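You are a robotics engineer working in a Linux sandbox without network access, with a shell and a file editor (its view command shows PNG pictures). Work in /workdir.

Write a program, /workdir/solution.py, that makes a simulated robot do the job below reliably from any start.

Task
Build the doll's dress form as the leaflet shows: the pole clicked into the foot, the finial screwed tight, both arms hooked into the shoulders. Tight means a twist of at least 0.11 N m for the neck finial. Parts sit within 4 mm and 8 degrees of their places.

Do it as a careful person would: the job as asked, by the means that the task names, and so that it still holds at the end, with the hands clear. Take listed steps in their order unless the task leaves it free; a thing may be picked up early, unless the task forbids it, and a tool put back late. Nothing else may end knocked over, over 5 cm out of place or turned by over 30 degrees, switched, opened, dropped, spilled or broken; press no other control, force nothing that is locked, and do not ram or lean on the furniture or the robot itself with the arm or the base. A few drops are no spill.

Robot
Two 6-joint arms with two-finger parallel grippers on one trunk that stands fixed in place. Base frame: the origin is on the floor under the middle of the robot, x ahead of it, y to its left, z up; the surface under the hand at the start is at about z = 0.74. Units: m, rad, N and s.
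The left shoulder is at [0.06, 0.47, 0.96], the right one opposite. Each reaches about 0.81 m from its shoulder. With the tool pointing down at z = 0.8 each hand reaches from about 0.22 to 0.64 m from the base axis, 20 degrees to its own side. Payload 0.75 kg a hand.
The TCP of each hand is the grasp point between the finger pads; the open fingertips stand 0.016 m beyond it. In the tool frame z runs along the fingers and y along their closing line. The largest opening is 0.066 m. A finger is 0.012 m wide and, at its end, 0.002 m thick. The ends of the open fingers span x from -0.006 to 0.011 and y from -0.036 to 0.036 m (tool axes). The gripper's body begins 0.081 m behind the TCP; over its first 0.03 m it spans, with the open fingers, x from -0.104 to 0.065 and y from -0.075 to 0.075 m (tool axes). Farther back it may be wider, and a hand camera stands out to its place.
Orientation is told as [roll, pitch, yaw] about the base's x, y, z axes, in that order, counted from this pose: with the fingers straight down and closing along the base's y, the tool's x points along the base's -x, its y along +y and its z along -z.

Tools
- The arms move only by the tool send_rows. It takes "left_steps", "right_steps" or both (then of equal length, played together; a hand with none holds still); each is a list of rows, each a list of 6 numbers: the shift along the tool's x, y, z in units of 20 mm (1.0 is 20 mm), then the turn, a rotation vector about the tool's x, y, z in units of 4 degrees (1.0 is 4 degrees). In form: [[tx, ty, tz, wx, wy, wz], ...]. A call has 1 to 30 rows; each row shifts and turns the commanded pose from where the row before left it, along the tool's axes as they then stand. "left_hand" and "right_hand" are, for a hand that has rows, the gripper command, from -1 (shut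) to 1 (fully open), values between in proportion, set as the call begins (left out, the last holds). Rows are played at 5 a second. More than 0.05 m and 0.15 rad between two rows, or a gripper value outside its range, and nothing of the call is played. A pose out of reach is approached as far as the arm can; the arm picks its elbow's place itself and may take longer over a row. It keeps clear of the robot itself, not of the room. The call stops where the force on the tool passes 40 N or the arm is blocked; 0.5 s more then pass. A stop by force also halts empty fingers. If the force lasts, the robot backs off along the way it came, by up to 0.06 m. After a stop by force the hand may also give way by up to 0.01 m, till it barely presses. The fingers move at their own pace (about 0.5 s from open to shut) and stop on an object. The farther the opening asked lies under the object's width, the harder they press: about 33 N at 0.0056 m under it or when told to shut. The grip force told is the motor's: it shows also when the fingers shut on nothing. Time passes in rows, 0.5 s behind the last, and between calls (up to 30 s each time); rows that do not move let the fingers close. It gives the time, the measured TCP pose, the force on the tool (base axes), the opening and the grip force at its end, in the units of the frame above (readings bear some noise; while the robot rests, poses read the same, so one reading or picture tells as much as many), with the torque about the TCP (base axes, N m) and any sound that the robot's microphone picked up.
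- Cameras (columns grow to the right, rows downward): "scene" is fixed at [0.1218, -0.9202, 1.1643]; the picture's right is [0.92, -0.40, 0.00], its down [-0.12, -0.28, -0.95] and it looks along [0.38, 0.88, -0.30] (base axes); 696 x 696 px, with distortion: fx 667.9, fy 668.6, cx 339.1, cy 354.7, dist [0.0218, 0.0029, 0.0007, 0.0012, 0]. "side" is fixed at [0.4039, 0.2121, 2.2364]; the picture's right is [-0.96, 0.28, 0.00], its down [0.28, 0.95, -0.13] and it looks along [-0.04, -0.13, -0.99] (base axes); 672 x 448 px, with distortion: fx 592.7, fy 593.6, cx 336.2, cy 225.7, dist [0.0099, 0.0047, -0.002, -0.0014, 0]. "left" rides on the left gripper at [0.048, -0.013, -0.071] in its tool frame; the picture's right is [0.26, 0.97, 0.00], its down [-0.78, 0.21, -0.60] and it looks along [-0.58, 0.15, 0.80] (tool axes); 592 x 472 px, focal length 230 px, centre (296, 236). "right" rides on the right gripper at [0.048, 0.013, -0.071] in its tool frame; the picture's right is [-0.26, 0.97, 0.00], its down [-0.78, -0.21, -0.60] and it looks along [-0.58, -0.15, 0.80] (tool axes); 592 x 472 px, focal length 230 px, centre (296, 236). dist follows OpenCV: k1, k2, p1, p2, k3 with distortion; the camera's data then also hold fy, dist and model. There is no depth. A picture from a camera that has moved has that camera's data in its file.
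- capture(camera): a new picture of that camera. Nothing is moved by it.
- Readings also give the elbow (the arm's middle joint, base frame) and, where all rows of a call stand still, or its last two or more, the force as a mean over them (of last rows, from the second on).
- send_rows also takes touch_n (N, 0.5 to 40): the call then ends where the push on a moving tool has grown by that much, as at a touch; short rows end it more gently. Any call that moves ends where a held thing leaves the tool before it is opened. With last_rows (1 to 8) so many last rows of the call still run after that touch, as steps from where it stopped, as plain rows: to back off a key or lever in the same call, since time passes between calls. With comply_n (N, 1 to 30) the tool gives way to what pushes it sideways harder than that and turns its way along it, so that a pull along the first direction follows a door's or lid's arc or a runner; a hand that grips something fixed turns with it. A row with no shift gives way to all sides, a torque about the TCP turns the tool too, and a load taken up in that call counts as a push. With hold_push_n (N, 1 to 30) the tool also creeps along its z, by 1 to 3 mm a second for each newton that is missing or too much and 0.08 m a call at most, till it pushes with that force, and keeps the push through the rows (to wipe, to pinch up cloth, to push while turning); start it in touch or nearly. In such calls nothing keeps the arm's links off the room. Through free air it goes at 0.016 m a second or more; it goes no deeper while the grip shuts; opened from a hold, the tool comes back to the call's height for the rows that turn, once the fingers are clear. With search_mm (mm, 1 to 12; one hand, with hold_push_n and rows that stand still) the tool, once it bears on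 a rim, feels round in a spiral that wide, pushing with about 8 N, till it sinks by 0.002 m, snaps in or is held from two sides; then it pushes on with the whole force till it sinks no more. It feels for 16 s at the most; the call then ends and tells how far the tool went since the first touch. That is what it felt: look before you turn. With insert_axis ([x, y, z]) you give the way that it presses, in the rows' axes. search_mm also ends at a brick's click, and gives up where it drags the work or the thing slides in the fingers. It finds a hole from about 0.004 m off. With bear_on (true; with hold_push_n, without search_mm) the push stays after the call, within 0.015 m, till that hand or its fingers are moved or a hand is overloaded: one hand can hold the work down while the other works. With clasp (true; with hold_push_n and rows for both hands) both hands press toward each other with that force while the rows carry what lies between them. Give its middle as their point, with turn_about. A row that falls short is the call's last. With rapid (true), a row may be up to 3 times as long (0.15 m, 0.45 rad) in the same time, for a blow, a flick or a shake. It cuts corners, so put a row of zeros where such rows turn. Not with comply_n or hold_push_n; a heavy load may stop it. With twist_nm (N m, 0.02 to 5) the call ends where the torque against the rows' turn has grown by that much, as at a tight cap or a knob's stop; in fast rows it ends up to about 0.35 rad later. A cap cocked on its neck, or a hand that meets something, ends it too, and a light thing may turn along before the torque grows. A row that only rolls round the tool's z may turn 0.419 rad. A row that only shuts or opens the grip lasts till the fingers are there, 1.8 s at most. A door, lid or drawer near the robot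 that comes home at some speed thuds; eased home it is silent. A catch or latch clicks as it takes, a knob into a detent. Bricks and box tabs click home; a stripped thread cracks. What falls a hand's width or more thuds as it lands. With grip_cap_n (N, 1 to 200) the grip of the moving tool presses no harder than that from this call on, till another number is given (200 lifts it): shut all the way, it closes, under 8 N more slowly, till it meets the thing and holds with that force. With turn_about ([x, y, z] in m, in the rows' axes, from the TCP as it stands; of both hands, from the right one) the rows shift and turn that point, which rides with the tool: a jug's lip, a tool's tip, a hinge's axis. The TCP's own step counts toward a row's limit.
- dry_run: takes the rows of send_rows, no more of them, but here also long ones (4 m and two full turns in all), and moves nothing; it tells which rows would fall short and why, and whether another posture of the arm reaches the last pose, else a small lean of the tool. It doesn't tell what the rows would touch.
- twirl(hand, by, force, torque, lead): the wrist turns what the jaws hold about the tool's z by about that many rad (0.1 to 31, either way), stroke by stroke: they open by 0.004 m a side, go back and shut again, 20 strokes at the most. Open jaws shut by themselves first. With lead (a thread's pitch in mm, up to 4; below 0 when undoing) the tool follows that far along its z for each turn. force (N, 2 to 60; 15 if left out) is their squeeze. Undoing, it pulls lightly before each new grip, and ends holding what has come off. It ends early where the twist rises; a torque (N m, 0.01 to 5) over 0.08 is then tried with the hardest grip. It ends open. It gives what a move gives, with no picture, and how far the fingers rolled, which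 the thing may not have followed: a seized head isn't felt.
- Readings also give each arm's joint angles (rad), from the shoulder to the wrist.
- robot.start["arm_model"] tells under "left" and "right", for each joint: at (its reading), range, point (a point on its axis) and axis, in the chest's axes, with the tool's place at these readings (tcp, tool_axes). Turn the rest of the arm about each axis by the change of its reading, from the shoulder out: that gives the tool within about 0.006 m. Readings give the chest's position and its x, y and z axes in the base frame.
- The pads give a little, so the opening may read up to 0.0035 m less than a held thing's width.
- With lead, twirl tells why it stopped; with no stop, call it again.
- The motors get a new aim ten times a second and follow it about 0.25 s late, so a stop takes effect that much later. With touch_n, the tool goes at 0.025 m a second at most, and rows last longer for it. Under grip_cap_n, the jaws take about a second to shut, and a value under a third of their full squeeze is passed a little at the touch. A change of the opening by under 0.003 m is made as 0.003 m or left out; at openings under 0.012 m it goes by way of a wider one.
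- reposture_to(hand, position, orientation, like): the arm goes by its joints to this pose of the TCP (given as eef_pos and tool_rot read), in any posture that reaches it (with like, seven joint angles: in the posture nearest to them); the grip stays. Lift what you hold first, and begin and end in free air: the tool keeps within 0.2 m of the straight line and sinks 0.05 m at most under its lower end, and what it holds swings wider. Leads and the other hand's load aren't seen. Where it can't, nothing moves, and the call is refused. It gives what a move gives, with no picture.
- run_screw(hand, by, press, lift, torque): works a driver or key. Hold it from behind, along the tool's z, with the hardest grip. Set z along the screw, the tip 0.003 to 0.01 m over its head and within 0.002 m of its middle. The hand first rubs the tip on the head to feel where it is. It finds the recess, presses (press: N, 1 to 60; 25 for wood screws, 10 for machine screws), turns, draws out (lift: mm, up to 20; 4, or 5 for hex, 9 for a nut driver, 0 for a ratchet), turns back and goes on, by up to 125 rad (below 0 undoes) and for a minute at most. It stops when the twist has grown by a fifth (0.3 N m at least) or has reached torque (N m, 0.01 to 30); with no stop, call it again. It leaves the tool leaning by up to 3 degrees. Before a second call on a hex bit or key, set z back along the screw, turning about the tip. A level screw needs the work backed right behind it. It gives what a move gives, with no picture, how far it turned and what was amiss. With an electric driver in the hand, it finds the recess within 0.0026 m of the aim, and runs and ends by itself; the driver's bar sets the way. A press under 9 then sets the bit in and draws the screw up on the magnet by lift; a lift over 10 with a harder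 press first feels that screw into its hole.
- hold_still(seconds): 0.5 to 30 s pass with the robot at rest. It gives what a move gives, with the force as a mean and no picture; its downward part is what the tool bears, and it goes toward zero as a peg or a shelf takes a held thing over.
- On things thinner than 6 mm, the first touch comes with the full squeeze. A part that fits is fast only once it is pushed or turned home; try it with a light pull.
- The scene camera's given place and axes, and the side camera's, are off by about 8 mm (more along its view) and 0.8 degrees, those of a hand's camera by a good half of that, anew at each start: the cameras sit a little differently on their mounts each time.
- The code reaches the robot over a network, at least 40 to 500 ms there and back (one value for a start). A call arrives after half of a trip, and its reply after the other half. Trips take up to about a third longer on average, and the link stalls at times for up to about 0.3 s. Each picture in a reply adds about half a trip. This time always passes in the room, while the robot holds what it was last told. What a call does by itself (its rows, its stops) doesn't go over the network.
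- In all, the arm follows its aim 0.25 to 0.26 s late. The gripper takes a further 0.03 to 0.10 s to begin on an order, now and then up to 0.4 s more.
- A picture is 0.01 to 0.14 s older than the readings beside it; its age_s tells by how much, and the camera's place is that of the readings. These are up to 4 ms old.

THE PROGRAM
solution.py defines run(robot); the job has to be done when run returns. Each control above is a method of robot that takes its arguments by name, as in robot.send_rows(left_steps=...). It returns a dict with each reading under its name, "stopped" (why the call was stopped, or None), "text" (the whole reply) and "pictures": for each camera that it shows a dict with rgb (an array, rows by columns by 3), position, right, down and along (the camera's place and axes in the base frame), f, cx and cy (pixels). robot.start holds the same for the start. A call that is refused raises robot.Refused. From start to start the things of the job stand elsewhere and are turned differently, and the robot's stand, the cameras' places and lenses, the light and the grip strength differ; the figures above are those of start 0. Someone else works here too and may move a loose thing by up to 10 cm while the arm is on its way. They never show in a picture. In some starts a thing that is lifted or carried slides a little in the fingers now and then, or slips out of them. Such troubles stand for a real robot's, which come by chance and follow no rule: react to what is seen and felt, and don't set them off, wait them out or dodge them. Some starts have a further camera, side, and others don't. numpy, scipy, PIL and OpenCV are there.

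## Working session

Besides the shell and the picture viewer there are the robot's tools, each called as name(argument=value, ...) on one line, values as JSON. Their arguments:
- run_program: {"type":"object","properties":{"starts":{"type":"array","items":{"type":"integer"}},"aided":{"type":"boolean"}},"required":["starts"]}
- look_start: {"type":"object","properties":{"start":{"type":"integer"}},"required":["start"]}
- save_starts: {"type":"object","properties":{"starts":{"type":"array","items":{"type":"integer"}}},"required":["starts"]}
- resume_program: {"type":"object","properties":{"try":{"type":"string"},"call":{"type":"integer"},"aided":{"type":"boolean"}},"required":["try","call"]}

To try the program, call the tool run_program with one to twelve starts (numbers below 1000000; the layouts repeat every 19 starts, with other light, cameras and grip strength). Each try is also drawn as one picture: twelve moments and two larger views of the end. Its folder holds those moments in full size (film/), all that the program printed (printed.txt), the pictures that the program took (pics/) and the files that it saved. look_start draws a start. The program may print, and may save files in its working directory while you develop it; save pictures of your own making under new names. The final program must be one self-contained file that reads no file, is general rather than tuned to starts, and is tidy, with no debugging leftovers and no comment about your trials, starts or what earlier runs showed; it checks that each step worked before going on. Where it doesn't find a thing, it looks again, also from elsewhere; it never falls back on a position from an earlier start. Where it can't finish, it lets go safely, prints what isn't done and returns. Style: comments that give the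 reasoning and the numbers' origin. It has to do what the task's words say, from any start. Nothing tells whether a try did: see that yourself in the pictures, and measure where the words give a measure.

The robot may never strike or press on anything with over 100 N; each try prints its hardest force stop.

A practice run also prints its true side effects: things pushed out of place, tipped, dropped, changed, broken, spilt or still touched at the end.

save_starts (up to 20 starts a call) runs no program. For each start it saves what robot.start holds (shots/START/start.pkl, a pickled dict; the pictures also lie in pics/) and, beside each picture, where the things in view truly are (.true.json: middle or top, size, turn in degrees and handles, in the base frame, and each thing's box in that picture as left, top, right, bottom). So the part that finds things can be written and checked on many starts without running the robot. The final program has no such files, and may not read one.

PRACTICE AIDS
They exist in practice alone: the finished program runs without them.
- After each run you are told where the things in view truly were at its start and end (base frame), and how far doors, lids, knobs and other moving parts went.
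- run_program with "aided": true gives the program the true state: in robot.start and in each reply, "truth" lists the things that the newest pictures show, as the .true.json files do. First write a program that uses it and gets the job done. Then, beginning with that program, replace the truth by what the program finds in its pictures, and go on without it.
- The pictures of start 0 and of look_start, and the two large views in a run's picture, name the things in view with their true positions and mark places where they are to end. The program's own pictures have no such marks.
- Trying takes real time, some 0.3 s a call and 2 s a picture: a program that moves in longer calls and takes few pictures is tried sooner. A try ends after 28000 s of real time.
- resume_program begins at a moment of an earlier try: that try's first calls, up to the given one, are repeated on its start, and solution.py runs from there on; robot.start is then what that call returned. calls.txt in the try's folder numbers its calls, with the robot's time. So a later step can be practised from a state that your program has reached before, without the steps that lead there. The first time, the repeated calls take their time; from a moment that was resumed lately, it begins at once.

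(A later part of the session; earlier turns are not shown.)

```bash
cd /workdir/dev; cat src/f_wchart.py src/g_move.py src/h_room.py
```

```text
# ---------------------------------------------------------------------------
# Finding things

TRAY, RIM = TABLE + 0.005, TABLE + 0.012       # the trays' floors and rims
STILL = 1e-6                                   # the spread of what a fit is to leave alone
CELL, CELLS = 0.004, (170, 325, 13)            # the space over the bench is charted in cubes
SPACE = (0.1, -0.64, TABLE + 0.008) + CELL * np.moveaxis(np.indices(CELLS), 0, -1)


def tally(views, points):
    votes = sum(view.votes(points.reshape(-1, 3)) for view in views)
    return dict(zip(COLOURS, votes.T.reshape(-1, *points.shape[:-1])))


def patches(mask, least):
    """The mask's patches that are at least so many cells wide, each filled out to its convex outline."""
    mask = cv2.morphologyEx(mask.astype(np.uint8), cv2.MORPH_OPEN, np.ones((least, least)))
    outlines = cv2.findContours(mask, cv2.RETR_EXTERNAL, cv2.CHAIN_APPROX_SIMPLE)[0]
    return cv2.fillPoly(0 * mask, [cv2.convexHull(outline) for outline in outlines], 1) > 0


def shrunk(mask, cells):
    return cv2.erode(mask.astype(np.uint8), np.ones((2 * cells + 1,) * 2)) > 0


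class Furnishing:
    """What stays put: the `area` where parts may lie, the `floor` there, and `points` on rims and leaflet."""

    def __init__(self, views):
        ground = SPACE[:, :, 0]
        votes = tally(views, ground)
        total = sum(votes.values()) + 0.3
        mat = patches(votes["mat"] > 0.6 * total, 5)
        if mat.mean() < 0.1:
            raise Stuck("the cutting mat is not to be seen")
        mat = cv2.fillConvexPoly(mat.astype(np.uint8), cv2.convexHull(cv2.findNonZero(mat.astype(np.uint8))), 1) > 0
        paper = patches(mat & (votes["white"] > 0.35 * total), 6)
        trays = patches(mat & ~paper & (votes["mat"] < 0.5 * total), 40)
        self.area = shrunk(mat, 3) & shrunk(~paper, 4)
        self.floor = np.where(trays, TRAY, TABLE)
        points = [ground[trays & ~shrunk(trays, 1)] * (1, 1, 0) + RIM * Z]
        for y in np.nonzero(paper.any(0))[0][::3]:       # the leaflet is 0.265 m high and leans back by 20 degrees
            points.append(ground[paper[:, y].argmax(), y] + np.outer(np.arange(0, 0.27, 0.012), Z + 0.36 * X))
        self.points = np.concatenate(points)

    def bears(self, point):
        return self.area[tuple(np.clip(np.rint((point[:2] - SPACE[0, 0, 0, :2]) / CELL).astype(int), 0, np.array(CELLS[:2]) - 1))]


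def resting(part, up):
    """The part's pose on a floor at z = 0 with this side up and its middle over the origin."""
    axis = np.cross(up, Z)
    T = pose(R=rot(np.arccos(up[2]) * (unit(axis) if norm(axis) else X)))
    return moved(T, -apply(T, part.middle) * (1, 1, 0) - apply(T, part.shape.points)[:, 2].min() * Z)


def likely_poses(part, up, filled, furnishing):
    """The few poses in which the part best fills the cells of its colour and leaves none around it."""
    cells = np.argwhere(furnishing.area & (filled[:, :, :5].max(2) > 0.25))
    low, high = part.shape.points.min(0), part.shape.points.max(0)
    probes = np.random.default_rng(0).uniform(low - 9 * MM, high + 9 * MM, (6000, 3))
    depth = distance(part.shape.solids, probes)
    inside, around = probes[depth < -1 * MM][:150], probes[(depth > 3 * MM) & (depth < 9 * MM)][:200]
    span = 360 if abs(up[2]) < 0.9 else 180 if part.period == 180 else 1
    strides, found = np.array([CELLS[1] * CELLS[2], CELLS[2], 1]), []
    for yaw in np.arange(0, span, min(15, 0.8 / norm(high - low))):      # steps that move its ends by 7 mm at most
        T, score = pose(R=rot(yaw * DEG * Z)) @ resting(part, up), 0
        for sign, probes in ((1, inside), (-1, around)):
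            steps = np.rint((apply(T, probes) + (TRAY - SPACE[0, 0, 0, 2]) * Z) / CELL).astype(int)
            steps = steps[(steps[:, 2] >= 0) & (steps[:, 2] < CELLS[2])]
            score = score + sign * filled.take((cells @ strides[:2])[:, None] + steps @ strides, mode="clip").mean(1)
        found += [(score[k], yaw, cells[k], T) for k in np.argsort(-score)[:150]]
    found.sort(key=lambda f: -f[0])
    best = []
    for score, yaw, cell, T in found:
        if len(best) == 7 or score < max(0.05, 0.4 * found[0][0]):
            break
        # Which way round a long thing lies is left to its edges to tell.
        if all(norm(cell - near) * CELL > 0.025 or span == 360 and abs(wrap(yaw - other, 360)) > 90
               for other, near, _ in best):
            best.append((yaw, cell, T))
    return [moved(T, np.r_[SPACE[x, y, 0, :2], furnishing.floor[x, y]]) for _, (x, y), T in best]


def fit_resting(part, T, views, shift, turn, solids, rough=False):
    """Fit a part that lies on the bench; a `rough` pose may be off in height and lean as well."""
    up, lying = np.abs(T[2, :3]) > 0.7, abs(T[2, 2]) < 0.9
    lean = np.array([2.5, 2.5, 5] if lying else [0.3] * 3) * DEG * (1 if rough else 0.4)
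    spread = np.r_[np.where(up, (3 if rough else 1) * MM, shift * np.r_[1, 1, 1 + rough]), np.where(up, turn, lean)]
    T, support = fit(part.shape, T, views, spread, part.middle, solids=solids)
    if part.period == 90 and T[2, 2] > 0.9:
        T, support = fit(part.shape, squared(part, T, views), views, spread / 3, part.middle, solids=solids)
    return T, support


def find(parts, views, furnishing, solids):
    """Give each part the pose that the views bear out best, or None. `solids` are the things known already."""
    votes = tally(views, SPACE)
    # A cell is empty if a view sees mat or tray through it, and else of the colour that the views see there.
    doubt = 3 * (votes["mat"] + votes["tray"]) + 0.5
    free = np.repeat(furnishing.area[..., None], CELLS[2], 2)

    def take(taken):
        free[free] = np.concatenate([distance(taken, chunk) for chunk in np.array_split(SPACE[free], 100)]) > 3 * MM

    free &= sum(votes[part.colour] for part in parts) > 0.1 * doubt
    if len(solids):
        take(solids)
    for part in sorted(parts, key=lambda part: -part.width):
        filled = free * votes[part.colour] / (votes[part.colour] + doubt)
        fits = [fit_resting(part, T, views, 3 * MM, 5 * DEG, solids, rough=True)
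                for up in part.ups for T in likely_poses(part, up, filled, furnishing)]
        part.pose, support = max(fits, key=lambda f: f[1], default=(None, 0))
        if support < 0.5:
            part.pose = None
        else:
            take(carried(part.pose, part.shape.solids))
            solids = np.r_[solids, carried(part.pose, part.shape.solids)]


# ---------------------------------------------------------------------------
# Moving the hands

OPEN = 0.066


def line(arm, start, goal, pace):
    """Joint angles along a straight way, or None if it leaves the arm's reach."""
    step = offset(start, goal)
    n = int(max(norm(step[:3]) / pace, norm(step[3:]) / (4 * pace))) + 1
    path = [arm.ik(moved(start, k * step[:3], k * step[3:])) for k in np.arange(1, n + 1) / n]
    return None if any(q is None for q in path) else path


def arc(arm, start, goal, pace):
    """Joint angles straight from one posture to another, easing off and in."""
    a, b = arm.ik(start), arm.ik(goal)
    n = int(1.3 * max(norm(goal[:3, 3] - start[:3, 3]) / pace, np.abs(b - a).max() / (4 * pace))) + 1
    t = np.arange(1, n + 1) / n
    return list(a + np.outer(t - np.sin(2 * np.pi * t) / (4 * np.pi), b - a))


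def backed(T, distance):
    return moved(T, -distance * T[:3, 2])


class Body:
    """Both arms, moved in terms of where their tools truly are."""

    def __init__(self, robot):
        self.robot = robot
        self.left, self.right = self.arms = [Arm(name, robot.start) for name in ("left", "right")]
        self.calibration = Calibration(self.arms)
        self.reply, self.sounds = robot.start, ""
        for arm in self.arms:
            self.regain(arm)

    def other(self, arm):
        return self.left if arm is self.right else self.right

    def hear(self, reply):
        self.reply = reply
        self.sounds += str(reply.get("heard", ""))
        for arm in self.arms:
            arm.read(reply)

    def picture(self, arm):
        return self.robot.capture(camera=arm.name)["pictures"][arm.name]

    def look(self, arm):
        """A new view, placed by the arm's own readings: their error then cancels for what that arm does."""
        return View(self.picture(arm), arm.tool @ arm.mount, arm, self.arms)

    def send(self, arm, commands, gap=None, **options):
        """Lead the commanded pose through `commands`. False if the robot stopped on the way."""
        rows, poses, T = [], [], arm.command
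        for goal in commands:
            step = offset(T, goal)
            roll = np.abs(np.r_[step[:3], np.cross(step[3:], T[:3, 2])]).max() < 1e-8
            n = int(max(norm(step[:3]) / 0.048, norm(step[3:]) / (0.41 if roll else 0.145))) + 1     # a row's limits
            for _ in range(n):
                rows.append((np.r_[step[:3] @ T[:3, :3] / 0.02, step[3:] @ T[:3, :3] / (4 * DEG)] / n).round(6).tolist())
                T = moved(T, step[:3] / n, step[3:] / n)
                poses.append(T)
        if gap is not None:
            options[arm.name + "_hand"] = float(np.clip(2 * gap / OPEN - 1, -1, 1))
        for i in range(0, len(rows), 30):
            self.hear(self.robot.send_rows(**{arm.name + "_steps": rows[i:i + 30]}, **options))
            arm.command, stopped = poses[:i + 30][-1], self.reply["stopped"]
            if stopped:
                self.regain(arm)
            for hand in self.arms:
                if hand.held and hand.gap < 0.3 * hand.held.width:
                    raise Lost("the %s slipped out of the fingers" % hand.release().name)
            if stopped:
                return False
        return True

    def regain(self, arm):
        """Rows count from the commanded pose, which is unknown at the start and after a stop; name it anew."""
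        T = arm.lead(arm.q)
        M = T[:3, :3] @ DOWN
        angles = [np.arctan2(M[2, 1], M[2, 2]), -np.arcsin(M[2, 0]), np.arctan2(M[1, 0], M[0, 0])]
        try:
            self.hear(self.robot.reposture_to(hand=arm.name, position=T[:3, 3].tolist(),
                                              orientation=[float(a) for a in angles],
                                              like=np.insert(arm.q, 2, 0).tolist()))
        except self.robot.Refused:
            T = arm.fk(arm.q)
        arm.command = T

    def follow(self, arm, path, free=True, **options):
        """Take the joints along `path`, each one's command leading by its friction."""
        commands, way, mark = [], np.zeros(6), arm.q + arm.bias
        for q in path:
            going = np.abs(q - mark) > 1e-3
            way, mark = np.where(going, np.sign(q - mark), way), np.where(going, q, mark)
            commands.append(arm.lead(q - arm.bias, way))
        # Shoulder and elbow would creep on under their lead, so most of it is taken off once they are there.
        rest = arm.lead(path[-1] - arm.bias, way * (1, 0.3, 0.3, 1, 1, 1))
        done = self.send(arm, commands + [commands[-1]] * 2 + [rest], **options)
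        if free and not done:
            raise Stuck("the %s hand was stopped on its way" % arm.name)
        if free:
            arm.droop = np.clip(0.9 * arm.droop + 0.3 * (path[-1] - arm.bias - arm.q) * np.abs(way), -0.01, 0.01)
        return done

    def press(self, arm, force, point):
        """Change the command so that a point of the tool, which bears on something, pushes with this force."""
        torque = arm.jacobian(arm.q, point)[:3].T @ (force + arm.force)
        return self.send(arm, [arm.fk(arm.ik(arm.command) + 0.7 * torque / arm.STIFFNESS)] * 2)

    def glide(self, arm, goal, pace=0.02, **options):
        path = line(arm, arm.tool, goal, pace)
        if path is None:
            raise Stuck("a pose is out of reach")
        return self.follow(arm, path, **options)

    def trim(self, arm, goal, point=np.zeros(3), across=0.8 * MM, up=2.5 * MM, turn=1 * DEG, tries=5):
        """Bring a point of the tool to its place at `goal` within these tolerances."""
        for left in range(tries, -1, -1):
            miss = offset(arm.tool @ pose(point), goal @ pose(point))
            if norm(miss[:2]) < across and abs(miss[2]) < up and norm(miss[3:]) < turn:
                return True
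            if left:
                # The shoulder sticks most and does little but lift, so it stays out while the height will do.
                used = [0, 2, 3, 4, 5] if abs(miss[2]) < up else list(range(6))
                weight = 1 / np.r_[across, across, 2 * up, [turn] * 3]
                q = arm.q + arm.bias
                q[used] += np.linalg.lstsq(arm.jacobian(q, point)[:, used] * weight[:, None], miss * weight)[0]
                self.follow(arm, [q])
        return False

    def grip(self, arm, gap, force=200):
        self.send(arm, [arm.command] * (2 if force == 200 else 5), gap, grip_cap_n=force)

    def roll(self, arm, angle, step=0.4, **options):
        """Turn the last joint alone, which keeps the tool's axis exactly where it is."""
        turns = np.linspace(0, angle, 2 + int(abs(angle) / step))[1:]
        return self.send(arm, [arm.command @ pose(R=rot(a * Z)) for a in turns], **options)


# ---------------------------------------------------------------------------
# The bench: what lies where, and ways through it

FOREARM = 0.045           # half the thickness of forearm and wrist


class Bench(Body):
    def __init__(self, robot):
        super().__init__(robot)
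        self.parts = kit()
        self.foot, self.pole, *self.blocks, self.finial = self.parts[:-2]
        self.waist, self.shoulder, self.doll_arms = self.blocks[3], self.blocks[6], self.parts[-2:]
        self.built = {self.foot: np.eye(4)}              # the form so far, in the foot's frame
        self.furnishing = None

    def home(self, arm):
        return hand_pose((0.33, -0.3 * arm.side, 0.98), 25 * DEG * arm.side, 15 * DEG)

    def place_of(self, part):
        if part in self.built:
            return None if self.foot.pose is None else self.foot.pose @ self.built[part]
        return next((arm.tool @ part.pose for arm in self.arms if arm.held is part), part.pose)

    def things(self, but=()):
        return [(part, T) for part in self.parts if part not in but and (T := self.place_of(part)) is not None]

    def solids(self, but=()):
        return np.concatenate([NO_SOLIDS] + [carried(T, part.shape.solids) for part, T in self.things(but)])

    def obstacles(self, but=()):
        """Points on all that the hands must keep off."""
        fixed = self.furnishing.points if self.furnishing else np.zeros((0, 3))
        return np.concatenate([apply(T, part.shape.points) for part, T in self.things(but)] + [fixed])

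    def arm_points(self, arm, T):
        elbow, wrist = arm.frames(arm.ik(T))[1][2:4]
        forearm = np.linspace(elbow, wrist, 10)[:, None] + FOREARM * np.r_[np.eye(3), -np.eye(3)]
        return np.r_[apply(T, hand_shape(round(arm.gap / MM)).points), forearm.reshape(-1, 3)]

    def clearance(self, arm, poses, points, gap, load=None, tips=True, floor=True):
        """The least room that an arm, with a `load` (shape, pose in the tool), has at these poses.

        The fingers are known and placed best, so their room counts threefold.
        """
        shape = hand_shape(round(gap / MM), tips)
        if load:
            shape = Shape(parts=[(shape, np.eye(4)), load])
        room = 0.1
        for T in poses:
            if arm.ik(T) is None:
                return -1.0
            own, near = apply(T, shape.points), apply(inv(T), points)
            near = near[((near > shape.points.min(0) - room) & (near < shape.points.max(0) + room)).all(1)]
            elbow, wrist = arm.frames(arm.ik(T))[1][2:4]
            share = np.clip((points - elbow) @ (wrist - elbow) / arm.lengths[1] ** 2, 0, 1)
            room = min(room, own[:, 2].min() - TRAY * floor,
                       np.maximum(own[:, 0] - 0.18, own[:, 2] - 0.84).min(),         # the robot's own stand
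                       np.linalg.norm(points - elbow - np.outer(share, wrist - elbow), axis=1).min(initial=1) - FOREARM,
                       distance(shape.solids[6:], near).min(initial=room),
                       3 * distance(shape.solids[:6], near).min(initial=room))
        return room

    def travel(self, arm, goal, gap=None, may_ask=True):
        """Go to a pose through free air, by way of poses above and behind its ends if need be.

        With `may_ask`, the other hand is sent out of the way where it hinders.
        """
        if arm.ik(goal) is None:
            raise Stuck("a pose is out of reach")
        other, start = self.other(arm), arm.tool
        load = arm.held and (arm.held.shape, arm.held.pose)
        if may_ask and self.clearance(arm, [goal], self.arm_points(other, other.tool), OPEN, load, floor=False) < 0.02:
            self.park(other)
        points = np.r_[self.obstacles([arm.held]), self.arm_points(other, other.tool)]

        def room(poses):
            return self.clearance(arm, poses, points, max(arm.gap, gap or 0), load)

        def ways_out(T):
            return [[]] + [[via] for via in (moved(T, 0.06 * Z), backed(T, 0.07), backed(moved(T, 0.07 * Z), 0.08),
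                                             moved(T, 0.08 * level(arm.outward(T[:3, 3]) + np.pi)))
                           if arm.ease(via) > 0 and room([via]) > 0.015]

        need, best = min(0.02, 0.8 * room([start]), 0.8 * room([goal])), (-np.inf, None)
        routes = [[start] + a + middle + b + [goal] for middle in ([], [self.home(arm)])
                  for a in ways_out(start) for b in ways_out(goal)]
        for route in sorted(routes, key=len):
            legs = list(zip(route, route[1:]))
            least = room([arm.fk(q) for leg in legs for q in arc(arm, *leg, 0.025)])
            best = max(best, (least, legs), key=lambda b: b[0])
            if least >= need:
                break
        if best[0] < 0.5 * need and may_ask:
            self.park(other)
            return self.travel(arm, goal, gap, False)
        if best[0] < min(need, 0.003):
            raise Stuck("no free way for the %s hand" % arm.name)
        return self.follow(arm, [q for leg in best[1] for q in arc(arm, *leg, 0.04)], gap=gap)

    def park(self, arm):
        if apart(arm.tool, self.home(arm)) > 0.02:
            self.travel(arm, self.home(arm), may_ask=False)

    def aimed(self, arm, target, azimuth, elevation, reach):
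        """The pose from which the camera sees `target` clear above the fingertips."""
        T = hand_pose((0, 0, 0), azimuth, 75 * DEG - elevation)
        sight = level(azimuth) * np.cos(elevation) - Z * np.sin(elevation)
        return moved(T, target - reach * sight - (T @ arm.mount)[:3, 3])

    def watch(self, arm, target, elevation, azimuth=None, reach=0.16, busy=()):
        """Bring this hand's camera to bear on a point, out of the way of the other hand at the poses `busy`."""
        other = self.other(arm)
        points = np.concatenate([self.obstacles()] + [self.arm_points(other, T) for T in [other.tool, *busy]])
        azimuth = arm.outward(target) if azimuth is None else azimuth
        options = sorted(itertools.product((0, -20, 20, -40, 40, -60, 60), (0, 15, -15, 30), (0, 2, 4, 7, 11)),
                         key=lambda o: abs(o[0]) / 10 + abs(o[1]) / 5 + o[2])
        for turn, rise, further in options:
            T = self.aimed(arm, target, azimuth + turn * DEG, elevation + rise * DEG, reach + further * 0.01)
            if arm.ease(T) > 0.1 and self.clearance(arm, [T], points, OPEN) > 0.025:
                if apart(arm.tool, T) > 0.015 or arm.gap < 0.06:
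                    self.travel(arm, T, OPEN, may_ask=False)
                return
        raise Stuck("no place to look from")
```

```bash
cd /workdir/dev; cat src/i_search.py src/j_hand.py
```

```text
# ---------------------------------------------------------------------------
# Keeping track of the parts

# Poses (x, y, z, azimuth, tilt) from which the left hand, and mirrored the right, sees its half of the bench.
# They also bend the wrist in different ways, which the calibration needs.
SURVEY = [(.44, .22, .98, 10, 0), (.42, .38, .95, 20, -20), (.3, .45, .92, 10, 25), (.24, .3, .99, 0, -5),
          (.33, .16, .9, -70, 20), (.4, .16, .9, -40, -15)]


class Watcher(Bench):
    def survey(self):
        """Look the whole bench over with both hands, and find all that is not built in yet."""
        shots = []
        if not self.furnishing:
            shots = [(arm, self.robot.start["pictures"][arm.name], self.robot.start) for arm in self.arms]
            for arm, picture, _ in shots:
                self.calibration.locate(arm, picture)
        for arm in self.arms:
            for x, y, z, azimuth, tilt in SURVEY:
                T = hand_pose((x, -y * arm.side, z), -azimuth * DEG * arm.side, tilt * DEG)
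                if self.clearance(arm, [T], self.obstacles(), OPEN) > 0.03:
                    self.travel(arm, T, OPEN)
                    shots.append((arm, self.picture(arm), self.reply))
                    self.calibration.locate(arm, shots[-1][1])
            self.park(arm)
        now, views = self.reply, []
        for arm, picture, then in shots:                 # once more, now that the calibration has settled
            self.hear(then)
            views.append(View(picture, self.calibration.locate(arm, picture), arm, self.arms))
        self.hear(now)
        if min(map(self.calibration.count, self.arms)) < 5:
            raise Stuck("the mat's ruling is not to be seen")
        self.furnishing = self.furnishing or Furnishing(views)
        self.spot([part for part in self.parts if part not in self.built or self.pole not in self.built], views)

    def spot(self, parts, views):
        find(parts, views, self.furnishing, self.solids(parts))

    def search(self, part):
        """Find a loose part again: around its last place, and failing that all over the bench."""
        if part.pose is not None:
            place, views = apply(part.pose, part.middle) * (1, 1, 0) + TRAY * Z, []
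            arm = min(self.arms, key=lambda arm: norm(place - arm.shoulder))
            self.park(self.other(arm))
            for turn, elevation in ((-35, 60), (0, 80), (35, 60)):
                with contextlib.suppress(Stuck):
                    self.watch(arm, place, elevation * DEG, arm.outward(place) + turn * DEG, 0.26)
                    views.append(self.look(arm))
            part.pose = None
            if len(views) > 1:
                self.spot([part], views)
        if part.pose is None:
            self.survey()
        if part.pose is None:
            raise Stuck("the %s is nowhere to be seen" % part.name)

    def refit(self, part, views):
        """Better the pose of a part that lies on the bench."""
        T, support = fit_resting(part, part.pose, views, 3 * MM, 4 * DEG, self.solids([part]))
        if support < 0.5:
            raise Lost("the %s has moved" % part.name)
        part.pose = T

    def refit_form(self, views, shift=1.5 * MM, turn=STILL, turns=(0,), datum=None):
        """Better the pose of the form, by all of it or by one part, trying it turned by each of `turns`."""
        parts = [datum] if datum else list(self.built)
        shape = Shape(parts=[(part.shape, self.built[part]) for part in parts])
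        fits = [fit(shape, moved(self.foot.pose, turn=a * Z), views, [shift, shift, 1 * MM, STILL, STILL, turn],
                    solids=self.solids(parts)) for a in turns]
        T, support = max(fits, key=lambda f: f[1])
        if support < 0.35:
            raise Lost("the form has moved")
        self.foot.pose = T

    def seated(self, part, seat, views):
        """Whether the views show the part at this place of the form, within the task's 4 mm and 8 degrees."""
        T = self.foot.pose @ seat
        seen, support = fit(part.shape, T, views, [1.5 * MM] * 3 + [1.5 * DEG] * 2 + [3 * DEG], part.middle,
                            solids=self.solids([part]))
        miss = offset(T @ pose(part.middle), seen @ pose(part.middle))
        return support > 0.4 and norm(miss[:3]) < 4 * MM and norm(miss[3:]) < 8 * DEG


# ---------------------------------------------------------------------------
# Taking parts up and letting them go

PAD = 9 * MM              # the pads bear this far beyond the TCP
HOVER = 0.06 * Z


# A way for a part: its poses as it comes in and as it is let go, how good that is (0 to 1), and its seat in the form.
Way = collections.namedtuple("Way", "entry end merit seat", defaults=(1, None))
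# Its worth is the least ease of the arm on that way, less for want of room, for a wide swing and by the way's merit.
Plan = collections.namedtuple("Plan", "worth arm grasp way gap", defaults=(0, None, None, None, None))
POOR, GOOD = 0.06, 0.15


def grasps(part, place):
    """Poses of the tool, in the part's frame, in which it can take the part lying at that place."""
    floor = apply(place, part.shape.points)[:, 2].min()
    body = hand_shape(round(part.width / MM)).solids[6:]
    for azimuth, tilt in itertools.product(part.sides, range(0, 91, 5)):
        T = backed(hand_pose(part.grip_point, azimuth * DEG, tilt * DEG), PAD) @ pose(R=rot(part.flip * Z))
        lowest = apply(place @ T, FINGER[-1])[:, 2].min()
        T = moved(T, max(0, floor + 1.5 * MM - lowest) * place[2, :3])           # the tips stay above the floor
        if (place @ T)[2, 2] < -0.2 and distance(body, apply(inv(T), part.shape.points)).min() > 0.015:
            yield T


class Handler(Watcher):
    def opening(self, part):
        return min(OPEN, part.width + 0.02)

    def plan(self, part, place, ways):
        """The best hand, grasp and way for a part that lies at this place."""
        options, best = [], Plan()
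        for arm, grasp in itertools.product(self.arms, list(grasps(part, place))):
            T = place @ grasp
            ease = min(arm.ease(T), arm.ease(moved(T, HOVER)), 0.5)
            for way in ways if ease > 0 else ():
                least = min(ease, arm.ease(way.entry @ grasp), arm.ease(way.end @ grasp))
                if least > 0:
                    swing = np.abs(arm.ik(T) - arm.ik(way.entry @ grasp)).max()
                    options.append(Plan(way.merit * least / (1 + swing ** 2 / 10), arm, grasp, way))
        points = self.obstacles([part])
        for worth, arm, grasp, way, _ in sorted(options, key=lambda plan: -plan.worth):
            if worth <= best.worth:
                break
            # The fingers open less where little room is. They are wedges, so grazing a rim does no harm.
            near = apply(inv(place @ grasp), points[np.linalg.norm(points - place[:3, 3], axis=1) < 0.25])
            for gap in self.opening(part), part.width + 7 * MM:
                tips = distance(hand_shape(round(gap / MM)).solids[:6], near).min(initial=1)
                if tips > 4 * MM:
                    break
            worth *= min(1, (tips + 6 * MM) / 0.012)
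            taking = [moved(place @ grasp, k * HOVER) for k in (0, 0.5)]
            giving = [moved(way.entry @ grasp, k * (way.end - way.entry)[:3, 3]) for k in (1, 0.6, 0.3, 0)]
            for poses, width in (giving, part.width + 6 * MM), (taking, gap):
                if worth > best.worth:
                    worth *= min(1, self.clearance(arm, poses, points, width, tips=False) / 0.012)
            if worth > best.worth:
                best = Plan(worth, arm, grasp, way, gap)
        return best

    def free_places(self, part):
        """Poses, in no order, in which the part could be laid on the bench with room around it."""
        random, cells = np.random.default_rng(0), np.argwhere(self.furnishing.area)
        points = self.obstacles([part])
        for x, y in random.permutation(cells)[:1500]:
            T = pose(SPACE[x, y, 0] * (1, 1, 0) + self.furnishing.floor[x, y] * Z, rot(random.uniform(0, 2 * np.pi) * Z))
            T = T @ resting(part, part.ups[0])
            if (any(0.3 < norm(T[:3, 3] - arm.shoulder) < 0.6 for arm in self.arms)
                    and all(map(self.furnishing.bears, apply(T, part.shape.points[::5])))
                    and distance(part.shape.solids, apply(inv(T), points)).min() > 0.015):
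                yield T

    def prepare(self, part, ways):
        """Plan a part's way. Where it lies ill for that, it is first laid down elsewhere."""
        direct = self.plan(part, part.pose, ways)
        if direct.worth > POOR:
            return direct
        worth, first = 1.5 * direct.worth, None
        for T in itertools.islice(self.free_places(part), 80):
            onward = self.plan(part, T, ways)
            if onward.worth > worth:
                there = self.plan(part, part.pose, [Way(moved(T, HOVER), T)])
                if there.worth > worth:
                    worth, first = min(onward.worth, there.worth), there
            if worth > GOOD:
                break
        if first:
            self.pick(part, first)
            self.put(first.arm, first.way.end)
            direct = self.plan(part, part.pose, ways)
        if not direct.worth:
            raise Stuck("no hand can bring the %s to its place" % part.name)
        return direct

    def pick(self, part, plan):
        arm, grasp = plan.arm, plan.grasp
        self.travel(arm, moved(part.pose @ grasp, HOVER), plan.gap)
        self.refit(part, [self.look(arm)])               # someone may have moved it meanwhile
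        goal = part.pose @ grasp
        self.glide(arm, moved(goal, HOVER * 0.6))
        self.trim(arm, moved(goal, HOVER * 0.6), across=1.5 * MM, up=5 * MM, turn=2 * DEG)
        self.glide(arm, moved(goal, 3 * MM * Z), 0.012)
        self.trim(arm, goal, across=1 * MM, up=1 * MM)
        self.grip(arm, 0)
        if abs(arm.gap + 2 * MM - part.width) > 4 * MM:  # the pads give by about 2 mm
            raise Lost("the %s was missed" % part.name)
        arm.held, part.rest, part.pose = part, part.pose, inv(arm.tool) @ part.pose
        self.glide(arm, moved(goal, HOVER), 0.015)

    def let_go(self, arm, gap=None):
        part = arm.release()
        self.grip(arm, gap or self.opening(part))

    def put(self, arm, place):
        """Lay a held part on the bench."""
        part = arm.held
        self.travel(arm, moved(place, HOVER) @ inv(part.pose))
        part.pose, _ = self.refit_held(arm, [self.look(arm)], 1)
        self.glide(arm, moved(place, 4 * MM * Z) @ inv(part.pose), 0.012)
        self.glide(arm, place @ inv(part.pose), 0.004, free=False)
        self.let_go(arm)
        part.pose = pose(np.r_[part.pose[:2, 3], place[2, 3]], place[:3, :3])
        self.glide(arm, moved(arm.tool, HOVER), 0.015)

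    def refit_held(self, arm, views, slack):
        """Better the pose of a held part. It can slide along the pads and swing about their closing line."""
        part = arm.held
        closing = np.abs(part.pose[1, :3]) ** 2
        spread = slack * np.r_[2 - closing, 1.5 + 2 * closing] * np.repeat([MM, DEG], 3)
        return fit(part.shape, part.pose, views, spread, part.grip_point, arm, self.solids([part]))

    def compare(self, arm, datum=None):
        """See a held part and the form from both hands, and better where each is against the other."""
        own, far, part = self.look(arm), self.look(self.other(arm)), arm.held
        part.pose, support = max((self.refit_held(arm, [own], slack) for slack in (1, 2, 4)), key=lambda f: f[1])
        if support < 0.4:
            raise Lost("the %s has shifted in the fingers" % part.name)
        # The arms' readings disagree by a millimetre or two, so the far view is set right by the part itself.
        place = arm.tool @ part.pose
        seen, _ = fit(part.shape, place, [far], [1.5 * MM] * 3 + [STILL] * 3, solids=self.solids([part]))
        far.camera = moved(far.camera, (place - seen)[:3, 3])
        part.pose, _ = self.refit_held(arm, [own, far], 0.7)
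        self.refit_form([own, far], turn=2 * DEG if datum else STILL, datum=datum)
```

```bash
cd /workdir/dev; cat src/k_job.py
```

```text
# ---------------------------------------------------------------------------
# The job. Heights are over the foot's underside.

POLE_SEAT = 0.009                          # the pole's end, once it has clicked
COLLAR = 0.032                             # the collar's top, on which the blocks stack
TIP = POLE_SEAT + 0.2575                   # the top of the pole's stud
BALL = 0.0223 * Z                          # the middle of the finial's ball, over its base
WORK_SPOT = np.array([0.34, 0.07])         # both hands reach the form's top here, the left one from above
STROKE, PITCH = 5.4, 1 * MM                # the last joint's travel less a margin; the stud's thread
SLOT, STRAP = 0.0261, 0.112                # a slot from the pole; the hook's underside in a doll arm's frame
ASIDE = [(0, 0), (0, 0), (0, 2), (0, -2), (2, 0), (-2, 0), (0, 0)]      # after two misses the aim is varied


class Job(Handler):
    def __init__(self, robot):
        super().__init__(robot)
        self.fast = set()                                # the pole once it has clicked, the finial once it is tight
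        self.doubted = None                              # the part of a step that did not end well

    def place(self, seat, height=0.0):
        """A place in the form, raised by `height`, in the base frame."""
        return moved(self.foot.pose @ seat, height * Z)

    def bring(self, arm, height):
        """The tool's pose that holds its part so high over that part's seat."""
        return self.place(arm.held.seat, height) @ inv(arm.held.pose)

    def fetch(self, part, seats, entry, sight, drops=(0,)):
        """Take a part and bring it to the offset `entry` from one of its `seats`, with the other hand looking on.

        `sight` tells for that hand the point, elevation, azimuth and distance of its look.
        The part is let go `drops` above its seat, the lower the better.
        """
        plan = self.prepare(part, [Way(self.place(seat) @ pose(entry), self.place(seat, drop), 1 / (1 + 40 * drop), seat)
                                   for seat in seats for drop in drops])
        arm, helper, part.seat = plan.arm, self.other(plan.arm), plan.way.seat
        self.pick(part, plan)
        self.travel(arm, plan.way.entry @ inv(part.pose))
        self.watch(helper, *sight(helper), busy=[plan.way.entry @ plan.grasp, plan.way.end @ plan.grasp])
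        return arm, (plan.way.end - self.place(part.seat))[2, 3]

    def enter(self, arm, rim, depth, play, datum=None):
        """Lower a held part over or into what it meets at `rim` above its seat, till it is `depth` past that.

        `play` is how well it has to be aimed, and `datum` the part of the form that counts, if not all of it.
        """
        part = arm.held
        for aside in ASIDE:
            self.glide(arm, self.bring(arm, rim + 0.007), 0.008)
            self.compare(arm, datum)
            shift = play * self.place(part.seat)[:3, :2] @ aside
            self.trim(arm, moved(self.bring(arm, rim + 0.004), shift), apply(part.pose, part.end), play, tries=7)
            for past in sorted({4 * MM, depth}):         # a miss shows after 4 mm, before it presses hard
                self.glide(arm, moved(self.bring(arm, rim - past - 0.005), shift), 0.005, free=False)
                if datum:                                # a hook's lever would hide a miss from the readings
                    self.compare(arm, datum)
                if apply(inv(self.place(part.seat)) @ arm.tool @ part.pose, part.end)[2] - part.end[2] > rim - past:
                    break
            else:
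                return
            self.glide(arm, moved(arm.tool, 0.008 * Z), 0.006, free=False)
        raise Stuck("the %s does not go in" % part.name)

    def leave(self, arm, gap=None):
        """Let a part go, draw back and see that it sits."""
        part = arm.held
        self.let_go(arm, gap)
        self.glide(arm, backed(arm.tool, 0.06), 0.015)
        if not self.seated(part, part.seat, [self.look(hand) for hand in self.arms]):
            raise Lost("the %s is not in its place" % part.name)
        self.built[part] = part.seat

    def stand_pole(self, pole):
        # The foot looks the same from four sides. Its x is taken across the robot, so the form will face it.
        self.foot.pose = max((self.foot.pose @ turn for turn in self.foot.turns), key=lambda T: T[1, 0])
        rim = self.foot.height - POLE_SEAT
        arm, _ = self.fetch(pole, [moved(turn, POLE_SEAT * Z) for turn in pole.turns], (rim + 0.03) * Z,
                            lambda helper: (apply(self.foot.pose, 0.04 * Z), 30 * DEG, None, 0.16))
        self.enter(arm, rim, 0.008, 0.7 * MM)
        self.glide(arm, self.bring(arm, 0), 0.004, free=False)
        self.let_go(arm)
        self.built[pole] = pose(POLE_SEAT * Z)

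    def click_pole(self, pole):
        """Press the pole home with a grip just over its collar, where a push cannot cock it."""
        holds = [(arm, backed(self.foot.pose @ turn @ hand_pose(0.05 * Z, 0, 60 * DEG), PAD))
                 for arm in self.arms for turn in pole.turns]
        arm, hold = max(holds, key=lambda h: min(h[0].ease(h[1]), 0.4) - apart(h[0].tool, h[1]))
        if apart(arm.tool, hold) > 0.15:
            self.travel(arm, backed(hold, 0.04), self.opening(pole))
        self.glide(arm, hold)
        self.trim(arm, hold, across=1 * MM)
        self.grip(arm, 0)
        if not 0.5 * pole.width < arm.gap < 1.2 * pole.width:
            raise Lost("the pole was missed")
        relaxed = arm.command
        for push in (6, 10, 14, 18, 21, 24, 27, 30, 32, 32):      # up to 24 N are needed, and friction takes some
            if "snap" in self.sounds or not self.press(arm, -push * Z, PAD * Z):
                break
        self.send(arm, [relaxed] * 3)
        if "snap" not in self.sounds:
            raise Stuck("the pole did not click")
        self.fast.add(pole)
        self.draw_near(arm)

    def draw_near(self, arm):
        """Slide the foot, by its pole, as close to the work spot as the things around it allow."""
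        here, radius = self.foot.pose[:2, 3], self.foot.shape.points[:, 0].max()
        points = self.obstacles([self.foot, self.pole])[:, :2]

        def room(spot):
            return np.linalg.norm(np.linspace(here, spot, 8)[:, None] - points, axis=2).min() - radius

        spots = here + 0.005 * np.array(list(itertools.product(range(-44, 5), range(-20, 21))))
        spot = next(spot for spot in sorted(spots, key=lambda spot: norm(spot - WORK_SPOT))
                    if self.furnishing.bears(spot - (0.6 * radius, 0)) and room(spot) >= min(0.012, room(here))
                    or norm(spot - here) < MM)
        start = arm.tool
        goal = moved(start, np.r_[spot - here, 0])
        self.park(self.other(arm))
        self.glide(arm, goal, 0.008, free=False)
        lag = (goal - arm.tool)[:3, 3] * (1, 1, 0)       # the foot's friction holds the soft arm back
        self.glide(arm, moved(goal, 0.8 * lag), 0.008, free=False)
        self.glide(arm, moved(start, (arm.tool - start)[:3, 3] * (1, 1, 0)), free=False)
        step = offset(start, arm.tool)
        self.foot.pose = moved(self.foot.pose, step[:3] * (1, 1, 0), step[5] * Z)
        self.grip(arm, 0.04)
        self.glide(arm, backed(arm.tool, 0.06))
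        self.refit_form([self.look(arm)], 3 * MM)

    def top_sight(self, helper):
        return apply(self.foot.pose, (TIP + 0.01) * Z), 15 * DEG, helper.side * 35 * DEG, 0.15

    def seat_of(self, part):
        below = self.blocks[:self.parts.index(part) - 2]
        return pose((COLLAR + sum(block.height for block in below)) * Z)

    def thread(self, block):
        rim = TIP - self.seat_of(block)[2, 3]
        arm, drop = self.fetch(block, [self.seat_of(block) @ turn for turn in block.turns], (rim + 0.025) * Z,
                               self.top_sight, (0, 0.012, 0.024, 0.036))
        # The stud is 13.5 mm long and the chamfer under it 4 mm; below these the square pole is in the hole.
        self.enter(arm, rim, 0.02, 0.8 * MM)
        self.glide(arm, self.bring(arm, drop), 0.01, free=False)
        self.leave(arm)

    def cap(self, finial):
        """Set the finial on the stud, where it rests 6 mm above the neck."""
        start = moved(self.seat_of(finial), 0.006 * Z)
        rim = TIP - start[2, 3]
        arm, _ = self.fetch(finial, [start @ turn for turn in finial.turns[::2]], (rim + 0.025) * Z, self.top_sight)
        self.enter(arm, rim, 0.004, 0.6 * MM)
        self.leave(arm)

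    def over_ball(self, height=0.0):
        """The left hand's pose round the finial's ball, with the whole stroke of its last joint ahead."""
        ball = apply(self.place_of(self.finial), BALL)
        q = self.left.ik(hand_pose(ball + (PAD + height) * Z, 0, 0))
        if q is None:
            raise Stuck("the finial is out of reach")
        return self.left.fk(np.r_[q[:5], STROKE / 2 + self.left.bias[5]])

    def reach_ball(self):
        self.travel(self.left, self.over_ball(0.028), 0.034, may_ask=False)
        self.refit_form([self.look(self.left)])
        self.glide(self.left, self.over_ball(), 0.008)

    def stroke(self, angle, step, **options):
        """Turn the finial clockwise. Pads at 24 N slip at about 0.22 N m, twice what is asked, sparing the thread."""
        self.trim(self.left, self.over_ball(), PAD * Z, across=0.8 * MM, up=1.5 * MM, turn=2 * DEG, tries=3)
        self.grip(self.left, 0, 24)
        if abs(self.left.gap - 0.02) > 4 * MM:
            raise Lost("the finial was missed")
        return self.roll(self.left, angle, step, **options)

    def twist(self):
        """The torque that the left hand bears about the vertical."""
        self.hear(self.robot.hold_still(seconds=0.5))
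        return self.reply["left_torque"][2]

    def tighten(self, finial):
        """Screw the finial down with the left hand, while the right keeps the form from turning along."""
        left, right = self.arms
        hold = max((backed(self.place_of(self.waist) @ turn @ hand_pose(0.014 * Z, 0, 80 * DEG), PAD)
                    for turn in self.waist.turns), key=right.ease)
        self.travel(right, backed(hold, 0.06), OPEN)
        self.glide(right, hold)
        self.trim(right, hold)
        self.grip(right, 0)
        self.reach_ball()
        home = self.seat_of(finial)[2, 3]
        for _ in range(14):                              # 7 mm of thread take eight strokes
            free = self.stroke(STROKE, 0.4, twist_nm=0.14)
            self.built[finial] = pose(max(home, self.built[finial][2, 3] - PITCH * STROKE / (2 * np.pi)) * Z)
            tight = False
            if not free:
                self.roll(left, 0.3, 0.05)
                tight = self.twist() > 0.17              # 0.11 N m, the joint's own friction of 0.035 and a margin
            self.grip(left, 0.034)
            if tight:
                break
            self.roll(left, left.ik(left.command)[5] - STROKE / 2)
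        else:
            raise Stuck("the finial does not get tight")
        self.glide(left, moved(left.tool, 0.028 * Z))
        self.grip(right, OPEN)
        self.glide(right, backed(right.tool, 0.06))
        self.refit_form([self.look(right)], turn=4 * DEG)
        if not self.seated(finial, self.seat_of(finial), [self.look(left), self.look(right)]):
            raise Stuck("the finial is not down on the neck")
        self.built[finial] = self.seat_of(finial)
        self.fast.add(finial)

    def turn_form(self, seat):
        """Turn the form till this doll arm's seat faces away from the robot, where the right hand serves it.

        It is turned by the finial, the way that tightens it.
        """
        for _ in range(4):
            angle = (heading(-self.place(seat)[:3, 0]) + 20 * DEG) % (2 * np.pi) - 20 * DEG
            if angle < 12 * DEG:
                return
            self.park(self.right)
            self.reach_ball()
            self.stroke(min(angle, STROKE), 0.12)
            self.grip(self.left, 0.034)
            self.foot.pose = moved(self.foot.pose, turn=-min(angle, STROKE) * Z)
            self.glide(self.left, moved(self.left.tool, 0.028 * Z))
            self.watch(self.left, apply(self.foot.pose, 0.235 * Z), 45 * DEG, -85 * DEG, 0.14)
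            self.refit_form([self.look(self.left)], 4 * MM, 5 * DEG, np.arange(-10, 50, 10) * DEG)
        raise Stuck("the form does not turn")

    def hook(self, part):
        shoulder = self.built[self.shoulder]
        seats = [shoulder @ turn @ pose((-SLOT - part.end[0], 0, self.shoulder.height - STRAP)) for turn in self.shoulder.turns]
        seats = [S for S in seats if all(apart(S, self.built[other]) > 0.03 for other in self.doll_arms if other in self.built)]
        seat = min(seats, key=lambda S: (heading(-self.place(S)[:3, 0]) + 20 * DEG) % (2 * np.pi))
        self.turn_form(seat)
        rim = STRAP - part.end[2]
        arm, _ = self.fetch(part, [seat], (-0.02, 0, rim + 0.01),
                            lambda helper: (apply(self.place(seat, rim), part.end), 45 * DEG, -85 * DEG, 0.12))
        self.compare(arm, self.shoulder)                 # one finger is to pass between the arm and the chest
        self.enter(arm, rim, 0.004, 0.4 * MM, self.shoulder)
        self.glide(arm, self.bring(arm, 0.001), 0.004, free=False)
        self.leave(arm, part.width + 6 * MM)

    def steps_left(self):
        """What is still to do, in the leaflet's order."""
        steps = ([(self.stand_pole, self.pole, self.built), (self.click_pole, self.pole, self.fast)]
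                 + [(self.thread, block, self.built) for block in self.blocks]
                 + [(self.cap, self.finial, self.built), (self.tighten, self.finial, self.fast)]
                 + [(self.hook, part, self.built) for part in self.doll_arms])
        return [(step, part) for step, part, done in steps if part not in done]

    def free_hands(self):
        """Put back what is held, open the fingers and draw both hands away."""
        for arm in sorted(self.arms, key=lambda arm: -arm.tool[2, 3]):
            with contextlib.suppress(Stuck):
                if arm.held:
                    self.put(arm, arm.held.rest)
                self.grip(arm, min(OPEN, arm.gap + 0.02))
                if self.clearance(arm, [arm.tool], self.obstacles(), arm.gap) < 0.03:
                    self.glide(arm, backed(arm.tool, 0.05), 0.015)
        for arm in self.arms:
            with contextlib.suppress(Stuck):
                self.park(arm)

    def take_stock(self):
        """See where the form stands, and which of its loose parts truly sit in it."""
        if self.pole not in self.built:
            return self.search(self.foot)
        views = []
        for arm in self.arms:                            # from further off than anyone would move the form
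            self.watch(arm, apply(self.foot.pose, 0.13 * Z), 25 * DEG, reach=0.28)
            views.append(self.look(arm))
        top = max(self.built, key=self.parts.index)
        doubtful = [part for part in self.built if part in (top, *self.doll_arms) and part not in self.fast]
        for part in doubtful:
            part.seat = self.built.pop(part)
        try:
            self.refit_form(views, 4 * MM, 4 * DEG, np.array([0, -12, 12]) * DEG)
        except Lost:
            self.find_form(views)
        for part in doubtful + [part for _, part in self.steps_left()[len(doubtful):][:1]]:
            if part.seat is not None and part not in self.built and self.seated(part, part.seat, views):
                self.built[part] = part.seat

    def find_form(self, views):
        before = self.foot.pose
        self.spot([self.foot], views)
        self.foot.pose, found = before, self.foot.pose
        if found is None:
            raise Stuck("the form is nowhere to be seen")
        self.foot.pose = pose(found[:3, 3], before[:3, :3])
        self.refit_form(views, 3 * MM, 5 * DEG, np.array([0, -12, 12, -24, 24, -36, 36]) * DEG)

    def build(self):
        self.survey()
        for _ in range(10):
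            try:
                if self.foot.pose is None:
                    self.search(self.foot)
                while self.steps_left():
                    step, part = self.steps_left()[0]
                    if part not in self.built and (part.pose is None or part is self.doubted):
                        self.search(part)
                    self.doubted = part
                    step(part)
                    self.doubted = None
                self.free_hands()
                self.take_stock()
                if not self.steps_left():
                    return
            except Stuck as trouble:
                print("Trouble: %s." % trouble)
                self.free_hands()
                self.take_stock()


def run(robot):
    job = Job(robot)
    try:
        job.build()
    except (Stuck, robot.Refused) as trouble:
        print("Giving up: %s." % trouble)
    job.free_hands()
    for step, part in job.steps_left():
        print("Not done: %s (%s)." % (step.__name__.replace("_", " "), part.name))
```

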